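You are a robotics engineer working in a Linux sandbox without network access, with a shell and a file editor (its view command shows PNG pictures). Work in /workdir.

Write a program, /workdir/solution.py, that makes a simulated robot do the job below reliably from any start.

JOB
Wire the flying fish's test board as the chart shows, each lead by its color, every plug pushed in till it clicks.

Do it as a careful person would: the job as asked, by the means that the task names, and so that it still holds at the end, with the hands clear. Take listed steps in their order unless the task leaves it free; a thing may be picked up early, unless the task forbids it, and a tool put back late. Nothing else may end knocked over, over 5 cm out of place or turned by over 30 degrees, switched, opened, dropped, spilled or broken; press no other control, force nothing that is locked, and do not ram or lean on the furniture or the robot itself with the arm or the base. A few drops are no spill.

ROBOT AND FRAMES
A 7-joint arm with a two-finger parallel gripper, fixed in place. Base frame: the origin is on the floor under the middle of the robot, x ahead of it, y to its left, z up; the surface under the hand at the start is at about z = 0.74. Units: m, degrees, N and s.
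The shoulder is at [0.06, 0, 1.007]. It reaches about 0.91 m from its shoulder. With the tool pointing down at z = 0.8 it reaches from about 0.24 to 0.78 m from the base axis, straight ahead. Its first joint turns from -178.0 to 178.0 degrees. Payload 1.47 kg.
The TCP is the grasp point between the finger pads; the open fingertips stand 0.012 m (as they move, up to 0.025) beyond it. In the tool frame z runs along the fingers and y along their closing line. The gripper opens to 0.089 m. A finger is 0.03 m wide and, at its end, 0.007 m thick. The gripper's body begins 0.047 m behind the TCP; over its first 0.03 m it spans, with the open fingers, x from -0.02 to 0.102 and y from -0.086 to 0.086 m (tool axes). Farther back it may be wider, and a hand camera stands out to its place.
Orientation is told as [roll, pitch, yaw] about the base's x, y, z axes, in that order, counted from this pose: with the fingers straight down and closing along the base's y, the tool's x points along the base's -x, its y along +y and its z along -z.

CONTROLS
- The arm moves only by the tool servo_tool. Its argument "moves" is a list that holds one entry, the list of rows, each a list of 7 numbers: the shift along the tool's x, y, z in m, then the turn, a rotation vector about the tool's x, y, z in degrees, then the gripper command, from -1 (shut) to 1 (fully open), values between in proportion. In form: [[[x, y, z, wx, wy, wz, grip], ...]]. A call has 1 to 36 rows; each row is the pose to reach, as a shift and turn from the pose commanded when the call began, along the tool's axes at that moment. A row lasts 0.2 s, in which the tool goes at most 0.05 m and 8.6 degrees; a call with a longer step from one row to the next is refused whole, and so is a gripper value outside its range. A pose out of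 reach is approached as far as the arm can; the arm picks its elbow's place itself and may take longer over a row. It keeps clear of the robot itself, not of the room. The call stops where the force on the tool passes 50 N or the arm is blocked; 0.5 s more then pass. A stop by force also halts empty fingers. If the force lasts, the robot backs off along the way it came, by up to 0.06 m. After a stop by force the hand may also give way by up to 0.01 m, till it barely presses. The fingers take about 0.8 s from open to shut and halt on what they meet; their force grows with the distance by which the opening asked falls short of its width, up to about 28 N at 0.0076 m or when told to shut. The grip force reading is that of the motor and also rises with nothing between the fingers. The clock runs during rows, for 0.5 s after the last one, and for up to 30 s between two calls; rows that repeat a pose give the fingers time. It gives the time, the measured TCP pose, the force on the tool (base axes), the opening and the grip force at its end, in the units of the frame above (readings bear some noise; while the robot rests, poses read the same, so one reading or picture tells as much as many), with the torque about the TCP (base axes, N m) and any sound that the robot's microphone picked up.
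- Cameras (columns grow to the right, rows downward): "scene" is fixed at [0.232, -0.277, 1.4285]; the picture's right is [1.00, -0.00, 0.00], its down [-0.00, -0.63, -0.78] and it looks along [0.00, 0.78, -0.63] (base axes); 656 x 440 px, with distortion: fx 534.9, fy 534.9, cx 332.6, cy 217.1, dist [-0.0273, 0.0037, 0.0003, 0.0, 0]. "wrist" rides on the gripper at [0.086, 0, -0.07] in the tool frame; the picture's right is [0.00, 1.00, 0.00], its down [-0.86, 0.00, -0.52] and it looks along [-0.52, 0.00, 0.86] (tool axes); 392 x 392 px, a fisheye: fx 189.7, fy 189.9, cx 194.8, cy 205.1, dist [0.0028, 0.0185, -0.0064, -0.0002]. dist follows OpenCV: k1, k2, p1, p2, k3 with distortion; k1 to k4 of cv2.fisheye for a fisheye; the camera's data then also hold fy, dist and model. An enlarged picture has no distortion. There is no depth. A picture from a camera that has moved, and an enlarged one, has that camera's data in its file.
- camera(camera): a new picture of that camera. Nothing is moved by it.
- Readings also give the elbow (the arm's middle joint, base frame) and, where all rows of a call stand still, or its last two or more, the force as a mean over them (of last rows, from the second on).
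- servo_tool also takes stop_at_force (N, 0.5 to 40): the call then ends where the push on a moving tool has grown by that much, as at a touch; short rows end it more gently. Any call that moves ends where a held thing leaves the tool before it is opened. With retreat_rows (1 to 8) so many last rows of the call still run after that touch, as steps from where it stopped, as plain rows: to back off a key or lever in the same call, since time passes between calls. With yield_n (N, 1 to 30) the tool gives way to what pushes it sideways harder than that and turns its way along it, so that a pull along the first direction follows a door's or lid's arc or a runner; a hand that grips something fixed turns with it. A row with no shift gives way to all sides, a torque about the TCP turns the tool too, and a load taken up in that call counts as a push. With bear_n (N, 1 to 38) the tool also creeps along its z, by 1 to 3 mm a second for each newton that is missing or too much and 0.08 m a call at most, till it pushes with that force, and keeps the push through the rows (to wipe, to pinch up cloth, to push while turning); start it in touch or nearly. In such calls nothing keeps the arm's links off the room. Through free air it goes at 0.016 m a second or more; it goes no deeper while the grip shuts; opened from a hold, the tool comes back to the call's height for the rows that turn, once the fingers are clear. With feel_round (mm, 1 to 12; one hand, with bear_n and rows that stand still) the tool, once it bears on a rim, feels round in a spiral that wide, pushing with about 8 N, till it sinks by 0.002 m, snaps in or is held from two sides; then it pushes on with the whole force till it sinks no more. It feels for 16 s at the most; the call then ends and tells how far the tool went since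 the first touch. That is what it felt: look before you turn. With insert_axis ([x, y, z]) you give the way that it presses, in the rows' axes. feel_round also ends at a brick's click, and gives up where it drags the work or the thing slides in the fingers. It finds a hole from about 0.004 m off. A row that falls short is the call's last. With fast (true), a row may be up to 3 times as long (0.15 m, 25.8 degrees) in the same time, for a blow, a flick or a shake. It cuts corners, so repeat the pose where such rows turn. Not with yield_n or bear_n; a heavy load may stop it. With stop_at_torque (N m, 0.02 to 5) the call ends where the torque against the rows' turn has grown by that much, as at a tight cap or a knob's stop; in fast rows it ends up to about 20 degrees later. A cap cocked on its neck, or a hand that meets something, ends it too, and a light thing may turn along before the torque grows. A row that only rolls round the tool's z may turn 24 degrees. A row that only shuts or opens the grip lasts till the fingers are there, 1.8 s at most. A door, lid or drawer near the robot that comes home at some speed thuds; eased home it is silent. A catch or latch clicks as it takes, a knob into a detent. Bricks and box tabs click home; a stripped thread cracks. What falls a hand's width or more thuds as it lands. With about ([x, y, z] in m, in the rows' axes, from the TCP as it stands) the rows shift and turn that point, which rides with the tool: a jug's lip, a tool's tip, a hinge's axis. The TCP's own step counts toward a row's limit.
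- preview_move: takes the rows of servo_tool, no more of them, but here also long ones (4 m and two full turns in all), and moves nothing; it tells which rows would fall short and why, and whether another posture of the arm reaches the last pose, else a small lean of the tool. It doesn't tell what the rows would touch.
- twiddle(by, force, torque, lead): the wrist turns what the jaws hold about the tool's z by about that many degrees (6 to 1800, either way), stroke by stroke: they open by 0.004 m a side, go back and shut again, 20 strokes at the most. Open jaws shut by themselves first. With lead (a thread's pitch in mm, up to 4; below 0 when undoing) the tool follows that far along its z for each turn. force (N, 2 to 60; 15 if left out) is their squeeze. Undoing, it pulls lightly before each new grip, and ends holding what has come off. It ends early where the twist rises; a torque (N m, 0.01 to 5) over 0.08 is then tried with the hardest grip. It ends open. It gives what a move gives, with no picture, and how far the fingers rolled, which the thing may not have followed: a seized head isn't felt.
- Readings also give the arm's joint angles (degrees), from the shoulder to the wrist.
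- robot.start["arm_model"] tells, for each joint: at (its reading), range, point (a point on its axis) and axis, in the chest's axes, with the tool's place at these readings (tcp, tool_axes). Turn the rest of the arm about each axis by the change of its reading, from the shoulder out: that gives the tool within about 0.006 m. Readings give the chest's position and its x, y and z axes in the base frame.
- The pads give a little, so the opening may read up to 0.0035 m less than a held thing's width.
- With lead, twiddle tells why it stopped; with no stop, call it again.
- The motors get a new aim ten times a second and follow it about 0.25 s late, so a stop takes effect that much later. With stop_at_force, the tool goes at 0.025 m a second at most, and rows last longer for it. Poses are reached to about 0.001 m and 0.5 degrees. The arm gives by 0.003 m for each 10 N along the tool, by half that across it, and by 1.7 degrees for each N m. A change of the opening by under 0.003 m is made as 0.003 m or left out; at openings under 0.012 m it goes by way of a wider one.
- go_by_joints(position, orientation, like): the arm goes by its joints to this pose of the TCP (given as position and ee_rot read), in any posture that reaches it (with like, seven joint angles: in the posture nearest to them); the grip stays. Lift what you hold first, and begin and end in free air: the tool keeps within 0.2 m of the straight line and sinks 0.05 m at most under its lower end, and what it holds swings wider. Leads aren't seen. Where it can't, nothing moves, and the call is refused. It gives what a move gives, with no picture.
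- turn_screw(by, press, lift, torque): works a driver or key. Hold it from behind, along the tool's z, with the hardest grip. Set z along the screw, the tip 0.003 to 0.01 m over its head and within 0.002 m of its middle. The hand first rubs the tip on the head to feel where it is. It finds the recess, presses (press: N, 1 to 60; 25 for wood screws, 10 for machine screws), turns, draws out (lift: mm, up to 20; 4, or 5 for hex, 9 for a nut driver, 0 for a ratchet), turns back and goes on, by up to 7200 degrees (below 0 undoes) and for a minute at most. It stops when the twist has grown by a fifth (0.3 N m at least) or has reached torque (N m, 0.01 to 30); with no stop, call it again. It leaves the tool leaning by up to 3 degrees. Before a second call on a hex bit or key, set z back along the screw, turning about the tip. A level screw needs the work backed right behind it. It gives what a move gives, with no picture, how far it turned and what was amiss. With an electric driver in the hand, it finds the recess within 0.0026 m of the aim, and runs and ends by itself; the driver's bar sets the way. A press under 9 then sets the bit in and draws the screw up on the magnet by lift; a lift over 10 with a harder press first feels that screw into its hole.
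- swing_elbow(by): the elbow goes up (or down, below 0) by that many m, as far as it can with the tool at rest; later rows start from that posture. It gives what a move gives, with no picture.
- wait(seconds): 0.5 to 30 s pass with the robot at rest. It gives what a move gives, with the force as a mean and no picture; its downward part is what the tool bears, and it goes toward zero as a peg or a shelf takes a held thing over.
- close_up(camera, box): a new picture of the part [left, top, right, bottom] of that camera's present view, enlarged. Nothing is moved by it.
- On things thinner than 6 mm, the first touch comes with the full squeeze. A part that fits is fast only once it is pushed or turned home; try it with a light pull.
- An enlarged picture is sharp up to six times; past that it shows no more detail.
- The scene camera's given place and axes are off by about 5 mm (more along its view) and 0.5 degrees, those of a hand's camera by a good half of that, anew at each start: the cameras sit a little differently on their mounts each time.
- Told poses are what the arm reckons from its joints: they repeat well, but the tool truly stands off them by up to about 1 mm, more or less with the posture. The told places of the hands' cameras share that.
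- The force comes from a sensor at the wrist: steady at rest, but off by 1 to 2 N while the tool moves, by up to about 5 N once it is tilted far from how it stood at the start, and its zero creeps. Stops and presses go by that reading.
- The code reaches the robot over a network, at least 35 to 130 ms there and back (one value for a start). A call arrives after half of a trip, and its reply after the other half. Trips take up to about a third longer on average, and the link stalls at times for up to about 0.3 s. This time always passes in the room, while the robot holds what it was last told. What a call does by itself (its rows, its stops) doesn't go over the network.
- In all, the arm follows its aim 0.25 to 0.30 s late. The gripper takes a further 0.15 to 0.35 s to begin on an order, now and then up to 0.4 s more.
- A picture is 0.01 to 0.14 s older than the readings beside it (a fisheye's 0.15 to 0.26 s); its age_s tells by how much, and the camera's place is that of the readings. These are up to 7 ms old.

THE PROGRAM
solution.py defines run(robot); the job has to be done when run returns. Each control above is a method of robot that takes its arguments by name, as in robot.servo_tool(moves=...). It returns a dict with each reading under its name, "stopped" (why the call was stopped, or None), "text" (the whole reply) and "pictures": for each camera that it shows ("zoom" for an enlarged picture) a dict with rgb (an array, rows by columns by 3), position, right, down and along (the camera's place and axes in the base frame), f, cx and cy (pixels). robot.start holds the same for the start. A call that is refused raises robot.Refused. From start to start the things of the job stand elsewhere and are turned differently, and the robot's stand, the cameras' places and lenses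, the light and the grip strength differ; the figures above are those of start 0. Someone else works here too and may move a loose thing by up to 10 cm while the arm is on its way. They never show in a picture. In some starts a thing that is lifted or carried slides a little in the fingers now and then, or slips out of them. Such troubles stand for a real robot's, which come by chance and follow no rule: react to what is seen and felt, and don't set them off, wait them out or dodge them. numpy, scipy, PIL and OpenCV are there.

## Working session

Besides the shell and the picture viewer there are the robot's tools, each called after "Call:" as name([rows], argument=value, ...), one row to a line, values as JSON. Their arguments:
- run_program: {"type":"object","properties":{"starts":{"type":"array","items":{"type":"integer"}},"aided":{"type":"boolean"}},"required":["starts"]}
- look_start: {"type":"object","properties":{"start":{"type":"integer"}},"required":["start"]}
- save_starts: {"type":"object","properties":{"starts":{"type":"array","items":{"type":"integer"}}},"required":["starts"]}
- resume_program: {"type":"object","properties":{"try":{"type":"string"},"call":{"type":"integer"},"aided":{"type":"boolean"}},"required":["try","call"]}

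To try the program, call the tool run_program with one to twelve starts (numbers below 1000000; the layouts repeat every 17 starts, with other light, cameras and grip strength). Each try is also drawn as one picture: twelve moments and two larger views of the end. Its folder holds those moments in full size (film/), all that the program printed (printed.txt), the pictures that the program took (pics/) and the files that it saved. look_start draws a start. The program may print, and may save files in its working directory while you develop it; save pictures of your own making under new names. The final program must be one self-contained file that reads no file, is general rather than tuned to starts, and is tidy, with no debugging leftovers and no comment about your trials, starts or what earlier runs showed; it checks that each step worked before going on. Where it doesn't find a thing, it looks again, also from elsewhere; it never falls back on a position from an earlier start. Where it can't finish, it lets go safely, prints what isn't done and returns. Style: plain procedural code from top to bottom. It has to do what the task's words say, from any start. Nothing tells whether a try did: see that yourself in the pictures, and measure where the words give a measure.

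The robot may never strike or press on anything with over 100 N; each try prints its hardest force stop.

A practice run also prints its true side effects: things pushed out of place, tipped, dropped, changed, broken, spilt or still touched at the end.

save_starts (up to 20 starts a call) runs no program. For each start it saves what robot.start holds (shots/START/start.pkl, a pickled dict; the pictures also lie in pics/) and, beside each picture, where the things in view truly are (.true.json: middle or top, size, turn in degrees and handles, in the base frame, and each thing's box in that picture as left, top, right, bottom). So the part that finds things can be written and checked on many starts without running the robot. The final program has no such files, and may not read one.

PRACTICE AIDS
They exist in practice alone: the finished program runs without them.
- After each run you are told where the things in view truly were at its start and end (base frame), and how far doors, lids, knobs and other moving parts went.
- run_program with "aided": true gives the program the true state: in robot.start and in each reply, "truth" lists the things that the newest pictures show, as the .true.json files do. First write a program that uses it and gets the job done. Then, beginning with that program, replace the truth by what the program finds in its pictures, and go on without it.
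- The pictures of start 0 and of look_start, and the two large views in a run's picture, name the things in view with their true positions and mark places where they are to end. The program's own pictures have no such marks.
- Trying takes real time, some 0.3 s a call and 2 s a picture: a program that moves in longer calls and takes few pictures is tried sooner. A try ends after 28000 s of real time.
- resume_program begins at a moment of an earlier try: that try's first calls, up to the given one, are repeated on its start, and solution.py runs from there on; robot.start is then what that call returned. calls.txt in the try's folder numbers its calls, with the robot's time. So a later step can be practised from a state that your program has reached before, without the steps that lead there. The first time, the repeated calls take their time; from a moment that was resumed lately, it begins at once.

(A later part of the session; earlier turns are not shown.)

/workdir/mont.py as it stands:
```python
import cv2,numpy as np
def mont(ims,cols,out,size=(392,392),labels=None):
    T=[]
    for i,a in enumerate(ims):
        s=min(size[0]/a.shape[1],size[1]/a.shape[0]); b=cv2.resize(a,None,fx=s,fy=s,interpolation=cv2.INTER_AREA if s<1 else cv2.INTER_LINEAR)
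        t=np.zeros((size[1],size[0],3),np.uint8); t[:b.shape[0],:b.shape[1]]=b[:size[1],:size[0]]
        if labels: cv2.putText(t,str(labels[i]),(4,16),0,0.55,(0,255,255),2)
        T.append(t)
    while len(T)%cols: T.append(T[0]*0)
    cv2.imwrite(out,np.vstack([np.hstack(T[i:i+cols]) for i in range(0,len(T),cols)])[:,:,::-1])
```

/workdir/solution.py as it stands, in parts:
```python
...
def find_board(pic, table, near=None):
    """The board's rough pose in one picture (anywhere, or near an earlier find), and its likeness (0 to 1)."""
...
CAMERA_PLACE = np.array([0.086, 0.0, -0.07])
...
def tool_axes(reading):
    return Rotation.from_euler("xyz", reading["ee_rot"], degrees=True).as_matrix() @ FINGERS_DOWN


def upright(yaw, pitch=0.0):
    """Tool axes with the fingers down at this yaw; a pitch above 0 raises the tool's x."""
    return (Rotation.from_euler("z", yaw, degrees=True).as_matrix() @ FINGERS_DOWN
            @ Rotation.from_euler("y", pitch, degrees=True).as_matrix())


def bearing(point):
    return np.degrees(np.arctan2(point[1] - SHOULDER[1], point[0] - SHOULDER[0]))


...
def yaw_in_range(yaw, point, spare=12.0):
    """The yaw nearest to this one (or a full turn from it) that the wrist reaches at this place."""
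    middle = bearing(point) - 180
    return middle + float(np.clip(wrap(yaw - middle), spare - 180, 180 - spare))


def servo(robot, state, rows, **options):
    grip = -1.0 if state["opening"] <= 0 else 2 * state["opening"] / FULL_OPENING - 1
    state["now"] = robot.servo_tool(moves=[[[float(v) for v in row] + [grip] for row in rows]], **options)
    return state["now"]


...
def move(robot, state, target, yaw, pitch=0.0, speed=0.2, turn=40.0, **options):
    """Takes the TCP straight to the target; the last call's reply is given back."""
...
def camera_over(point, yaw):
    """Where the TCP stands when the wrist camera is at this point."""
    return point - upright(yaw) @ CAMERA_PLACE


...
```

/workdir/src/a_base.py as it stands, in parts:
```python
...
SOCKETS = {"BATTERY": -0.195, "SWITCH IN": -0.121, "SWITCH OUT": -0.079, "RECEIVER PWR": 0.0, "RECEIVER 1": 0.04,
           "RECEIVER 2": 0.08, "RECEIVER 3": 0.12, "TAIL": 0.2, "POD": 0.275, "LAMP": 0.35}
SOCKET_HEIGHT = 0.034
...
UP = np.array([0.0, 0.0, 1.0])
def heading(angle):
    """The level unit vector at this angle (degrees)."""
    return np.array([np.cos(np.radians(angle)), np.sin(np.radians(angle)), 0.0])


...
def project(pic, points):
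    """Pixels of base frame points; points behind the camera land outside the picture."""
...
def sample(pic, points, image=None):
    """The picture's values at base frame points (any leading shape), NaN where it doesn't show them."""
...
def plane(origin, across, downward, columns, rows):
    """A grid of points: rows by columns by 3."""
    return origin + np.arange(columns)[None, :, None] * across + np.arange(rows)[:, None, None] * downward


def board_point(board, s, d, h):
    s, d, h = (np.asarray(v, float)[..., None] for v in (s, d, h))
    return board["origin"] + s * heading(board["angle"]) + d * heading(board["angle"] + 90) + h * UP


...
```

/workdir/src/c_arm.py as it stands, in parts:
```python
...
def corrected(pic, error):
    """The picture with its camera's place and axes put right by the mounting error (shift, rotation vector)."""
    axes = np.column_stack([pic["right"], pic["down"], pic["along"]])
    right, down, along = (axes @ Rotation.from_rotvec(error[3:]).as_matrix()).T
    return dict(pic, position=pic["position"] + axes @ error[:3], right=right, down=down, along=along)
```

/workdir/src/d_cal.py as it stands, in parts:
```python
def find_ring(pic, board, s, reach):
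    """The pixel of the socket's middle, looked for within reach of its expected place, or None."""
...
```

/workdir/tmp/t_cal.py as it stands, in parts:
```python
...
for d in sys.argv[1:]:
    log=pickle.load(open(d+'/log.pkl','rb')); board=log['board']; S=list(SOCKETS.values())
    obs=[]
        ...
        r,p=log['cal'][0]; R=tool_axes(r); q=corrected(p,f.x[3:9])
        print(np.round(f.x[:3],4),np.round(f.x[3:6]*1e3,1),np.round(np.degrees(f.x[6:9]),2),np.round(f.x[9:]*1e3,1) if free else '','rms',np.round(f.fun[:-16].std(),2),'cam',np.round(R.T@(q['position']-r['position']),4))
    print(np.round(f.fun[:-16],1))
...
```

View /workdir/tmp/a.png

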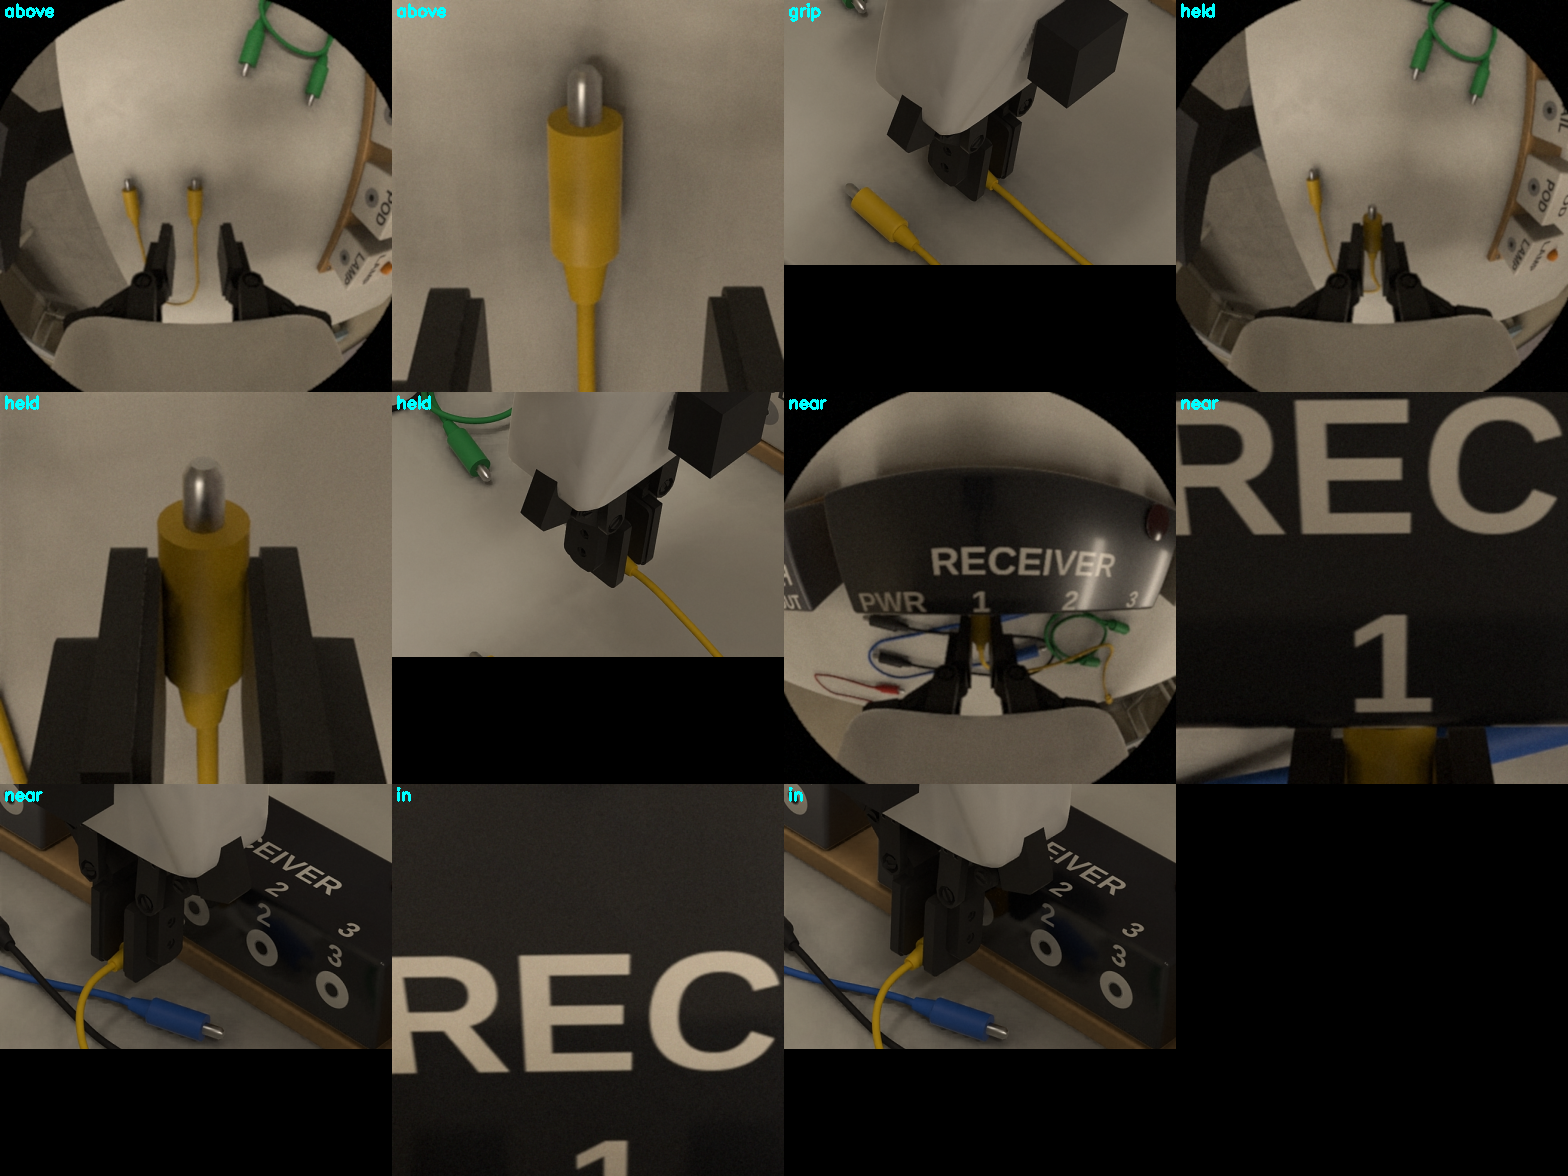

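```bash
cd /workdir; cp mont.py tmp/; rm tmp/a.png; python3 tmp/t_cal.py runs/008_start18 runs/008_start17
```

```text
[[1, 2, 3, 4], [2, 3, 4, 5, 7, 8, 9], [8, 9], [9], [5, 6, 7, 8], [1, 2, 3, 4], [0], [1, 2, 3, 4, 5], [6, 7, 8]]
[  0.4102   0.4443 -45.008 ] [-1.2  0.7 -5.6] [-0.17  0.28  0.02]  rms 0.21 cam [ 0.0895 -0.0021 -0.0743]
[  0.4102   0.4443 -45.0078] [-1.2  0.9 -5.6] [-0.11  0.29  0.01] [-0.1  0.2  0.   0.  -0.2  0.1  0.3 -0.  -0.5  0.2] rms 0.18 cam [ 0.0893 -0.0021 -0.0744]
[ 0.1 -0.   0.2  0.   0.2 -0.   0.2 -0.1 -0.3  0.1 -0.3 -0.  -0.1 -0.1 -0.2 -0.1 -0.1  0.2  0.  -0.1 -0.3  0.   0.2  0.  -0.1  0.4  0.  -0.4  0.1 -0.4  0.   0.   0.   0.3  0.2  0.1  0.   0.1  0.
  0.  -0.   0.  -0.1 -0.1 -0.5  0.1  0.2 -0.1  0.3  0.   0.2  0.1  0.2 -0.   0.1 -0.3  0.1 -0.  -0.2  0.4 -0.1 -0.1]
[[1, 2], [0, 1, 2, 3, 6, 7, 8], [7, 8], [], [5, 6, 7], [1, 2, 3, 4], [], [], []]
[  0.2686   0.5872 -45.1102] [-2.5  0.3 -7.5] [-0.13 -0.3   0.22]  rms 0.17 cam [ 0.0891 -0.0022 -0.0762]
[  0.2686   0.5872 -45.1135] [-2.2  0.2 -7.4] [-0.17 -0.34  0.23] [ 0.2  0.   0.1 -0.2  0.4  0.3 -0.2 -0.4 -0.2  0. ] rms 0.13 cam [ 0.0892 -0.002  -0.0761]
[ 0.2 -0.2  0.2 -0.1  0.   0.  -0.   0.  -0.1  0.1 -0.2  0.  -0.2 -0.  -0.2  0.1 -0.2  0.2  0.3 -0.   0.1 -0.  -0.1 -0.  -0.1 -0.2  0.1  0.2  0.1  0.1  0.   0.1  0.1 -0.2 -0.1 -0. ]
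```

View /workdir/tmp/a.png

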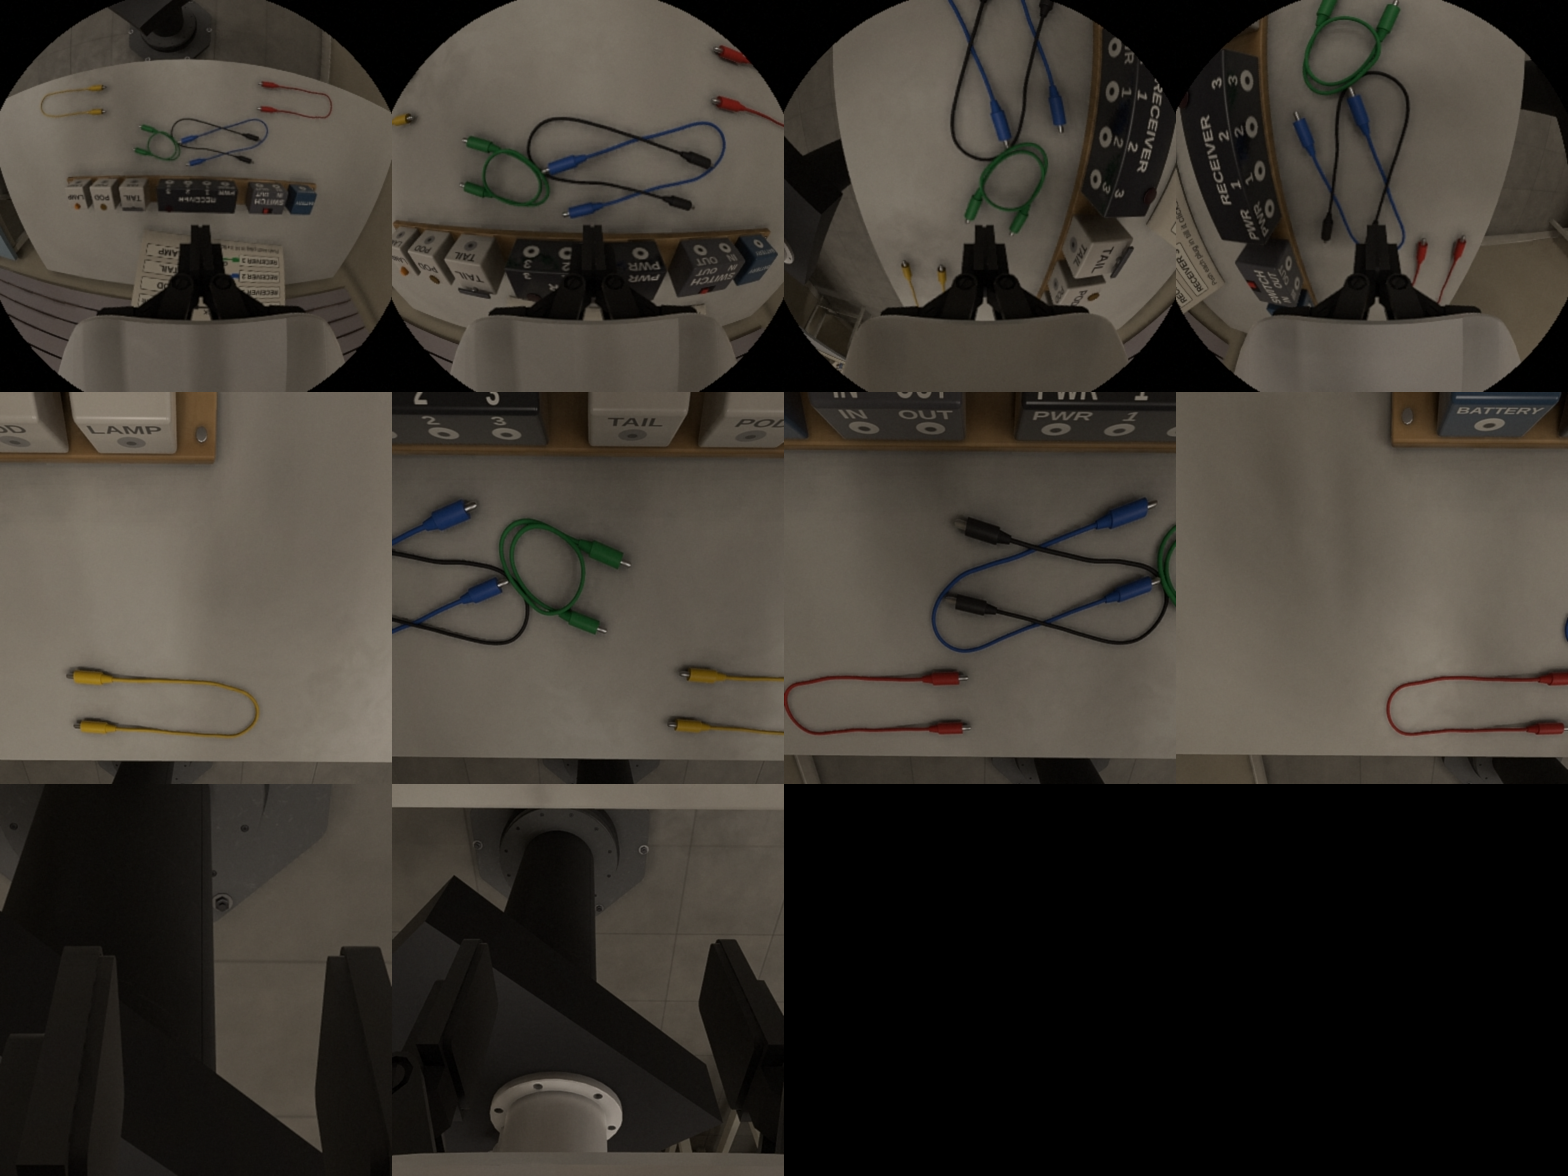

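```bash
cd /workdir; cat > tmp/load.py <<'E'
import pickle,sys,glob,json
from mont import mont
exec(''.join(open(f).read() for f in sorted(glob.glob('src/[a-y]_*.py'))))
np.set_printoptions(suppress=True,linewidth=200)
E
cat >> src/d_cal.py <<'E'


def fit_board(pics, board):
    """The board's pose and the wrist camera's mounting error that best explain the sockets seen in these pictures.

    Also gives the names of the sockets that were seen where the fit puts them."""
    names, places = list(SOCKETS), np.array(list(SOCKETS.values()))
    table = board["origin"][2]
    x = np.r_[board["origin"][:2], board["angle"], np.zeros(6)]

    def posed(x):
        return {"origin": np.array([x[0], x[1], table]), "angle": x[2]}

    def misses(x, seen):
        return np.array([project(corrected(pic, x[3:]), board_point(posed(x), places[k], 0.0, SOCKET_HEIGHT))[0] - uv
                         for pic, k, uv in seen]).reshape(-1, 2)

    for reach in (0.016, 0.008, 0.003):
        seen = [(pic, k, find_ring(corrected(pic, x[3:]), posed(x), s, reach))
                for pic in pics for k, s in enumerate(places)]
        seen = [entry for entry in seen if entry[2] is not None]
        x = least_squares(lambda x: np.r_[misses(x, seen).ravel(), x[3:6] / 0.015, x[6:] / 0.02], x, loss="soft_l1",
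                          f_scale=0.5, x_scale=[1e-3, 1e-3, 0.1] + [1e-3] * 6).x
    fitting = [names[k] for (_, k, _), miss in zip(seen, misses(x, seen)) if np.hypot(*miss) < 1.0]
    return posed(x), x[3:], fitting
E
cat > tmp/t2.py <<'E'
exec(open('tmp/load.py').read())
ims=[]
for d,st in (('runs/008_start17',17),('runs/008_start18',18)):
    log=pickle.load(open(d+'/log.pkl','rb'))
    b,e,fit=fit_board([p for r,p in log['cal']],log['board']); print(b,e,len(fit))
    T=[t for t in json.load(open(f'shots/{st}/pics/000_scene.true.json'))['things'] if t['name'] in('red plug','yellow plug','green plug')]
    for r,p,z in log['sur']:
        q=corrected(z,e)
        for t in T[::2]:
            c=np.array(t['centre']); a=heading(t['yaw']+90); l=heading(t['yaw'])
            im=sample(q,plane(c-0.03*a-0.012*l,a*0.0002,l*0.0002,300,120))
            if np.isnan(im).any(): continue
            im=np.clip(im*1.8,0,255).astype(np.uint8); 
            for k in range(0,300,25): im[:6,k]=255
            im[:,150]=255; im[60,::4]=255
            cv2.putText(im,'%.2f %.2f'%tuple((q['position']-c)@np.c_[a,l]),(2,115),0,0.4,(255,255,255)); ims.append(im)
    for r,z in log['fing']: print(r['grip_width'],z['f'],z['cx'],z['cy'])
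mont(ims,4,'tmp/a.png',size=(300,120))
E
python3 tmp/t2.py
```

```text
{'origin': array([0.26850447, 0.58735886, 0.74      ]), 'angle': np.float64(-45.0336652789603)} [-0.00276782  0.00064144 -0.00795734 -0.00078732 -0.00426492  0.0022928 ] 37
0.03 879.6 194.9 72.6
0.0701 380.5 195.2 104.1
{'origin': array([0.41022797, 0.44427993, 0.74      ]), 'angle': np.float64(-44.998957450974544)} [-0.00131531  0.00086586 -0.00575535 -0.00194449  0.0055258   0.00051372] 38
0.03 879.6 194.9 72.6
0.0699 380.5 195.2 104.1
```

View /workdir/tmp/a.png

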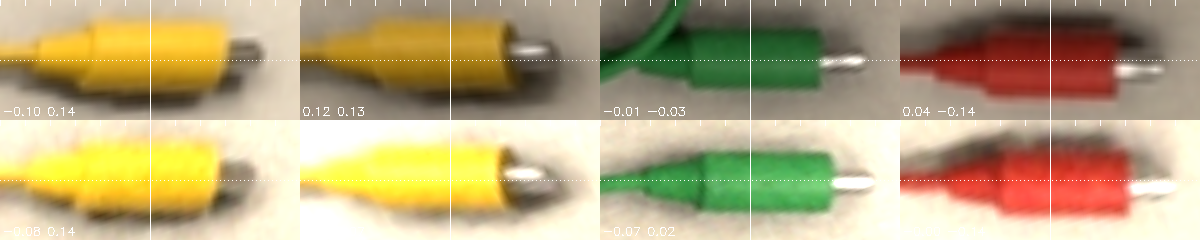

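```bash
cd /workdir; cat > tmp/t3.py <<'E'
exec(open('tmp/load.py').read())
log=pickle.load(open('runs/006_start0/log.pkl','rb'))
z=log['in'][1]
b={'origin':np.array([0.2676,0.5863,0.74]),'angle':-45.0}
im=sample(z,plane(board_point(b,-0.02,0,0.07),heading(-45)*0.0002,-UP*0.0002,600,350))
mont([np.clip(z['rgb']*1.6,0,255).astype(np.uint8),np.clip(np.nan_to_num(im)*1.6,0,255).astype(np.uint8)],2,'tmp/a.png',size=(600,400))
E
python3 tmp/t3.py
```

```text
(no output)
```

View /workdir/tmp/a.png

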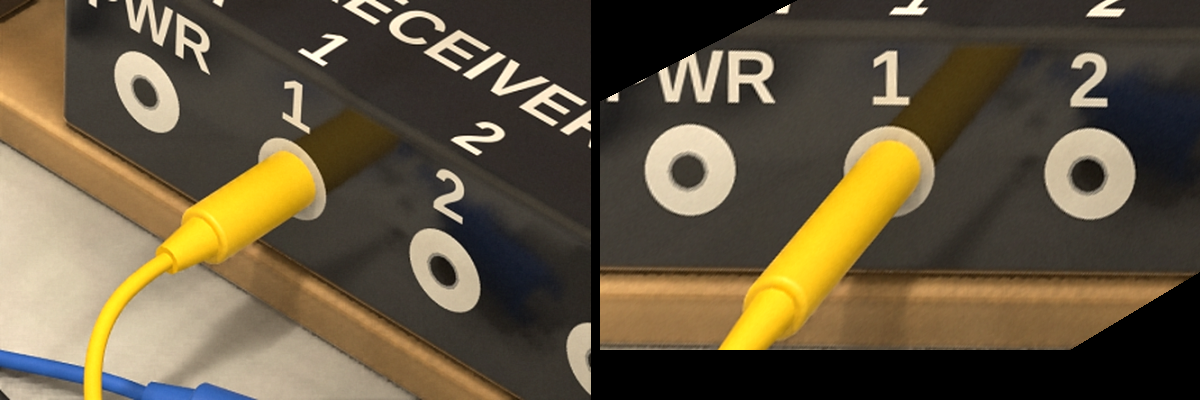

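```bash
cd /workdir; cat > exp.py <<'E'


def run(robot):
    import pickle
    state={"now":robot.start,"opening":0.0}; log={"cal":[]}
    board,sc=find_board(robot.start["pictures"]["scene"],0.74)
    p=board_point(board,0.075,-0.16,0.40); yaw=bearing(p)-25
    move(robot,state,camera_over(p,yaw),yaw)
    pic=robot.camera(camera="wrist")["pictures"]["wrist"]; log["over"]=pic
    board,sc2=find_board(pic,0.74,board); log["board"]=board
    A=board["angle"]
    views=[(0.06,-0.11,0.17,None,0),(0.06,-0.17,0.12,None,-25),(0.06,-0.2,0.27,None,0),(-0.1,-0.11,0.17,None,0),(0.0,-0.11,0.17,A,0),(0.06,-0.11,0.2,A,25),(0.0,-0.11,0.17,A,-25),
       (0.1,-0.11,0.17,A-180,0),(0.1,-0.11,0.17,A-180,-25),(0.06,-0.11,0.2,A-180,25),(0.06,-0.08,0.17,A-90,35)]
    for s,d,h,yaw,pitch in views:
        p=board_point(board,s,d,h)
        if yaw is None: yaw=bearing(p)-25
        r=move(robot,state,p-upright(yaw,pitch)@CAMERA_PLACE,yaw,pitch)
        pic=robot.camera(camera="wrist")["pictures"]["wrist"]
        uv=project(pic,board_point(board,[-0.03,0.15,-0.03,0.15],0,[0,0,0.06,0.06])); uv=np.clip(uv,5,385)
        try: z=robot.close_up(camera="wrist",box=[int(v) for v in (*uv.min(0),*uv.max(0))])["pictures"]["zoom"]
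        except robot.Refused: z=None
        log["cal"].append((r,pic,z))
    pickle.dump(log,open("log.pkl","wb"))
E
cat src/[a-y]_*.py exp.py > solution.py
cat > tmp/t4.py <<'E'
exec(open('tmp/load.py').read())
for d in sys.argv[1:]:
    log=pickle.load(open(d+'/log.pkl','rb')); S=np.array(list(SOCKETS.values()))
    b,e,fit=fit_board([p for r,p,z in log['cal']],log['board']); print(b,e,len(fit))
    for which in (1,2):
        obs=[]
        for c in log['cal']:
            pic=c[which]
            if pic is None: continue
            o={k:find_ring(corrected(pic,e),b,s,0.006) for k,s in enumerate(S)}
            o={k:u for k,u in o.items() if u is not None}; obs.append((pic,o))
        print([len(o) for p,o in obs])
        def res(x,free):
            bb={'origin':np.array([x[0],x[1],0.74+x[9]]),'angle':x[2]}; out=[]
            for pic,o in obs:
                if o:
                    q=corrected(pic,x[3:9]); q['f']=q['f']*(1+x[10]*free)
                    if 'fy' in q: q['fy']*=1+x[10]*free
                    out+=list((project(q,board_point(bb,S[list(o)],0,SOCKET_HEIGHT))-np.array(list(o.values()))).ravel()*190/pic['f'])
            return np.r_[out,x[10]*0.01]
        for free in (0,1):
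            f=least_squares(res,np.r_[b['origin'][:2],b['angle'],e,0,0],args=(free,),x_scale=[.001,.001,.1]+[.001]*8)
            r,p,z=log['cal'][0]; R=tool_axes(r); q=corrected(p,f.x[3:9])
            print(which,np.round(f.x[:3],4),np.round(f.x[3:6]*1e3,1),np.round(np.degrees(f.x[6:9]),2),'dz',round(f.x[9]*1e3,1),'f',round(f.x[10],4),'rms',np.round(f.fun.std(),2),'cam',np.round(R.T@(q['position']-r['position']),4))
E
```

```text
(no output)
```

Call:
run_program(starts=[17,19])

```text
start 17: the program ran to its end; ended at 34 s after 36 calls; force stops 0; side effects: none; picture: runs/009_start17/film.png
truly, at the start (base frame, m): red lead middle [0.0, 0.576, 0.743]; red plug middle [0.058, 0.487, 0.746], turned -132.0 degrees; red plug middle [0.094, 0.526, 0.746], turned -132.0 degrees; black lead middle [0.237, 0.484, 0.743]; black plug middle [0.158, 0.554, 0.746], turned 33.0 degrees; black plug middle [0.202, 0.584, 0.746], turned 31.0 degrees; yellow lead middle [0.404, 0.177, 0.743]; yellow plug middle [0.317, 0.238, 0.746], turned 41.0 degrees; yellow plug middle [0.358, 0.273, 0.746], turned 41.0 degrees; blue lead middle [0.184, 0.534, 0.743]; blue plug middle [0.265, 0.466, 0.746], turned -115.0 degrees; blue plug middle [0.288, 0.514, 0.746], turned -117.0 degrees; green lead middle [0.313, 0.444, 0.746]; green plug middle [0.308, 0.388, 0.746], turned -154.0 degrees; green plug middle [0.357, 0.412, 0.746], turned -154.0 degrees
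truly, at the end (base frame, m): red lead middle [0.0, 0.576, 0.743]; red plug middle [0.058, 0.487, 0.746], turned -132.0 degrees; red plug middle [0.094, 0.526, 0.746], turned -132.0 degrees; black lead middle [0.237, 0.484, 0.743]; black plug middle [0.158, 0.554, 0.746], turned 33.0 degrees; black plug middle [0.202, 0.584, 0.746], turned 31.0 degrees; yellow lead middle [0.404, 0.177, 0.743]; yellow plug middle [0.317, 0.238, 0.746], turned 41.0 degrees; yellow plug middle [0.358, 0.273, 0.746], turned 41.0 degrees; blue lead middle [0.184, 0.534, 0.743]; blue plug middle [0.265, 0.466, 0.746], turned -115.0 degrees; blue plug middle [0.288, 0.514, 0.746], turned -117.0 degrees; green lead middle [0.313, 0.444, 0.746]; green plug middle [0.308, 0.388, 0.746], turned -154.0 degrees; green plug middle [0.357, 0.412, 0.746], turned -154.0 degrees; wiring chart middle [0.472, 0.781, 0.873], turned -53.0 degrees

start 19: the program ran to its end; ended at 33 s after 36 calls; force stops 0; side effects: none; picture: runs/009_start19/film.png
truly, at the start (base frame, m): red lead middle [0.023, 0.574, 0.743]; red plug middle [0.102, 0.503, 0.746], turned -117.0 degrees; red plug middle [0.127, 0.552, 0.746], turned -117.0 degrees; black lead middle [0.263, 0.512, 0.744]; black plug middle [0.222, 0.558, 0.746], turned 20.0 degrees; black plug middle [0.273, 0.577, 0.746], turned 20.0 degrees; yellow lead middle [0.458, 0.237, 0.743]; yellow plug middle [0.378, 0.3, 0.746], turned 45.0 degrees; yellow plug middle [0.416, 0.338, 0.746], turned 45.0 degrees; blue lead middle [0.279, 0.476, 0.748]; blue plug middle [0.314, 0.488, 0.746], turned -130.0 degrees; blue plug middle [0.348, 0.53, 0.746], turned -129.0 degrees; green lead middle [0.397, 0.344, 0.743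]; green plug middle [0.433, 0.241, 0.746], turned -141.0 degrees; green plug middle [0.474, 0.275, 0.746], turned -141.0 degrees
truly, at the end (base frame, m): red lead middle [0.023, 0.574, 0.743]; red plug middle [0.102, 0.503, 0.746], turned -117.0 degrees; red plug middle [0.127, 0.552, 0.746], turned -117.0 degrees; black lead middle [0.263, 0.512, 0.744]; black plug middle [0.222, 0.558, 0.746], turned 20.0 degrees; black plug middle [0.273, 0.577, 0.746], turned 20.0 degrees; yellow lead middle [0.458, 0.237, 0.743]; yellow plug middle [0.378, 0.3, 0.746], turned 45.0 degrees; yellow plug middle [0.416, 0.338, 0.746], turned 45.0 degrees; blue lead middle [0.279, 0.476, 0.748]; blue plug middle [0.314, 0.488, 0.746], turned -130.0 degrees; blue plug middle [0.348, 0.53, 0.746], turned -129.0 degrees; green lead middle [0.397, 0.344, 0.743]; green plug middle [0.433, 0.241, 0.746], turned -141.0 degrees; green plug middle [0.474, 0.275, 0.746], turned -141.0 degrees; wiring chart middle [0.657, 0.662, 0.873], turned -54.0 degrees
```

```bash
cd /workdir; python3 tmp/t4.py $(ls -d runs/* | tail -2)
```

```text
{'origin': array([0.26876136, 0.5871468 , 0.74      ]), 'angle': np.float64(-45.15774636138999)} [-0.00273103  0.00046296 -0.00780456 -0.00293716 -0.00511085  0.00341936] 68
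[8, 8, 9, 5, 5, 5, 6, 6, 4, 5, 7]
1 [  0.2689   0.5873 -45.1781] [-2.7  0.2 -7. ] [-0.12 -0.31  0.2 ] dz -1.1 f 0.0 rms 0.28 cam [ 0.0891 -0.002  -0.0758]
1 [  0.2689   0.5873 -45.1774] [-2.7  0.2 -6.6] [-0.11 -0.3   0.2 ] dz -1.1 f -0.0014 rms 0.28 cam [ 0.0889 -0.0021 -0.0755]
[4, 3, 3, 5, 5, 4, 4, 4, 3, 4, 4]
2 [  0.2685   0.5873 -45.0529] [-2.8  0.3 -6.8] [ 0.03 -0.3   0.08] dz -0.8 f 0.0 rms 0.23 cam [ 0.0889 -0.0022 -0.0757]
2 [  0.2685   0.5873 -45.0531] [-2.8  0.3 -6.8] [ 0.03 -0.3   0.08] dz -0.8 f 0.0001 rms 0.23 cam [ 0.0889 -0.0022 -0.0757]
{'origin': array([0.33812798, 0.58677347, 0.74      ]), 'angle': np.float64(-45.14982590061982)} [ 0.00498013 -0.00104653  0.00088738 -0.0081586  -0.00343838  0.0009391 ] 52
[8, 8, 8, 5, 6, 5, 6, 6, 4, 5, 6]
1 [  0.3384   0.587  -45.2457] [ 5.1 -1.2  1.7] [-0.36 -0.24  0.07] dz -1.2 f 0.0 rms 0.52 cam [ 0.0868  0.0062 -0.0677]
1 [  0.3384   0.587  -45.2461] [ 5.1 -1.2  1.8] [-0.36 -0.24  0.07] dz -1.2 f -0.0004 rms 0.52 cam [ 0.0868  0.0062 -0.0676]
[3, 3, 3, 5, 4, 4, 3, 4, 3, 4, 4]
2 [  0.3383   0.5867 -45.2679] [ 4.3 -0.4  1.8] [-0.07 -0.18  0.14] dz -0.5 f 0.0 rms 0.55 cam [ 0.0861  0.0054 -0.068 ]
2 [  0.3383   0.5867 -45.2688] [ 4.3 -0.5  1.6] [-0.1  -0.19  0.14] dz -0.5 f 0.0018 rms 0.55 cam [ 0.0863  0.0054 -0.0681]
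```

```bash
cd /workdir; cat > tmp/t5.py <<'E'
exec(open('tmp/load.py').read())
D={}
for i in range(37):
    s=pickle.load(open(f'shots/{i}/start.pkl','rb')); p=s['pictures']['wrist']
    for t in json.load(open(f'shots/{i}/pics/000_wrist.true.json'))['things']:
        if 'plug' not in t['name']: continue
        c=np.array(t['centre']); 
        if np.linalg.norm((c-p['position'])[:2])>0.25: continue
        im=sample(p,plane(c-[0.03,0.03,0],heading(0)*0.001,heading(90)*0.001,61,61))
        if np.isnan(im).any(): continue
        g=np.median(im.reshape(-1,3),0); l=np.log((im+3)/(g+3))
        m=cv2.GaussianBlur(np.abs(l).sum(2),(0,0),2)[20:41,20:41]; j,k=np.unravel_index(m.argmax(),m.shape)
        v=cv2.GaussianBlur(l,(0,0),1.5)[j+20,k+20]
        D.setdefault(t['name'],[]).append(np.r_[v,g])
for k,v in D.items():
    v=np.array(v); print(k,len(v)); 
    f=np.c_[v[:,:3].mean(1),v[:,0]-v[:,1],(v[:,0]+v[:,1])/2-v[:,2],v[:,3:]]
    print(np.round(np.percentile(f,[5,50,95],axis=0),2))
E
python3 tmp/t5.py
```

```text
red plug 36
[[ -1.06   0.71   0.43 101.09  88.04  79.31]
 [ -0.82   0.93   0.54 131.96 121.98 107.04]
 [ -0.65   1.03   0.65 161.81 147.16 127.12]]
black plug 31
[[ -1.39   0.    -0.02  93.03  86.63  75.54]
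 [ -1.23   0.02   0.02 119.04 110.94  97.16]
 [ -1.01   0.26   0.23 144.85 134.96 119.92]]
yellow plug 43
[[ -0.62  -0.11   0.21 109.73  98.59  82.26]
 [ -0.41   0.14   0.93 139.57 127.97 109.31]
 [ -0.18   0.17   1.1  207.56 190.66 168.52]]
blue plug 37
[[ -0.92  -0.43  -0.78  99.32  91.14  78.05]
 [ -0.64  -0.37  -0.71 119.07 111.84 104.47]
 [ -0.5   -0.27  -0.63 164.26 155.79 142.08]]
green plug 27
[[ -0.97  -0.73   0.09 100.18  92.53  79.26]
 [ -0.75  -0.67   0.12 126.06 116.03 101.38]
 [ -0.61  -0.6    0.21 188.96 177.13 157.93]]
```

```bash
cd /workdir; cat > exp.py <<'E'


def run(robot):
    import pickle
    state={"now":robot.start,"opening":0.012}; log=[]
    sc=robot.start["pictures"]["scene"]
    p=np.array([0.42,0.15,1.0]); v=p-sc["position"]; v/=np.linalg.norm(v)
    az=np.degrees(np.arctan2(v[1],v[0])); el=np.degrees(np.arcsin(-v[2]))
    for yaw,pitch,w in ((az-180,-el,0.012),(az-180,-el,0.022),(az-90,0,0.012)):
        state["opening"]=w
        r=move(robot,state,p,yaw_in_range(yaw,p),pitch)
        r=servo(robot,state,[[0]*6]*3)
        u=project(sc,p-tool_axes(r)[:,2]*0.04)[0]
        log.append((r,robot.close_up(camera="scene",box=[int(x) for x in (*(u-55),*(u+55))])["pictures"]["zoom"]))
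    r=move(robot,state,[0.36,0.40,0.9],-135)
    pickle.dump(log,open("log.pkl","wb"))
E
cat src/[a-y]_*.py exp.py > solution.py
cat > tmp/t6.py <<'E'
exec(open('tmp/load.py').read())
log=pickle.load(open(sys.argv[1]+'/log.pkl','rb')); ims=[]
for k,(r,z) in enumerate(log):
    R=tool_axes(r); a=R[:,1] if k<2 else R[:,0]
    im=np.clip(np.nan_to_num(sample(z,plane(r['position']-0.1*a-0.13*R[:,2],a*0.0004,R[:,2]*0.0004,500,430)))*1.8,0,255).astype(np.uint8)
    for i in range(0,500,25): im[::3,i]=(0,255,255) if i!=250 else (255,0,0)
    for j in range(0,430,25): im[j,::3]=(0,255,255) if j!=325 else (255,0,0)
    ims.append(im); print(r['ee_rot'],r['grip_width'])
mont(ims,3,'tmp/a.png',size=(500,430))
E
```

```text
(no output)
```

Call:
run_program(starts=[0])

```text
start 0: the program ran to its end; ended at 16 s after 10 calls; force stops 0; side effects: none; picture: runs/010_start0/film.png
truly, at the start (base frame, m): red lead middle [0.0, 0.576, 0.743]; red plug middle [0.058, 0.487, 0.746], turned -132.0 degrees; red plug middle [0.094, 0.526, 0.746], turned -132.0 degrees; black lead middle [0.237, 0.484, 0.743]; black plug middle [0.158, 0.554, 0.746], turned 33.0 degrees; black plug middle [0.202, 0.584, 0.746], turned 31.0 degrees; yellow lead middle [0.404, 0.177, 0.743]; yellow plug middle [0.317, 0.238, 0.746], turned 41.0 degrees; yellow plug middle [0.358, 0.273, 0.746], turned 41.0 degrees; blue lead middle [0.184, 0.534, 0.743]; blue plug middle [0.265, 0.466, 0.746], turned -115.0 degrees; blue plug middle [0.288, 0.514, 0.746], turned -117.0 degrees; green lead middle [0.313, 0.444, 0.746]; green plug middle [0.308, 0.388, 0.746], turned -154.0 degrees; green plug middle [0.357, 0.412, 0.746], turned -154.0 degrees
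truly, at the end (base frame, m): red lead middle [0.0, 0.576, 0.743]; red plug middle [0.058, 0.487, 0.746], turned -132.0 degrees; red plug middle [0.094, 0.526, 0.746], turned -132.0 degrees; black lead middle [0.237, 0.484, 0.743]; black plug middle [0.158, 0.554, 0.746], turned 33.0 degrees; black plug middle [0.202, 0.584, 0.746], turned 31.0 degrees; yellow lead middle [0.404, 0.177, 0.743]; yellow plug middle [0.317, 0.238, 0.746], turned 41.0 degrees; yellow plug middle [0.358, 0.273, 0.746], turned 41.0 degrees; blue lead middle [0.184, 0.534, 0.743]; blue plug middle [0.265, 0.466, 0.746], turned -115.0 degrees; blue plug middle [0.288, 0.514, 0.746], turned -117.0 degrees; green lead middle [0.313, 0.444, 0.746]; green plug middle [0.308, 0.388, 0.746], turned -154.0 degrees; green plug middle [0.357, 0.412, 0.746], turned -154.0 degrees; wiring chart middle [0.472, 0.781, 0.873], turned -53.0 degrees
```

```bash
cd /workdir; python3 tmp/t6.py $(ls -d runs/* | tail -1)
```

```text
[0.3, -42.7, -113.9] 0.0117
[0.0, -42.3, -113.7] 0.0216
[0.2, 0.0, -23.7] 0.0117
```

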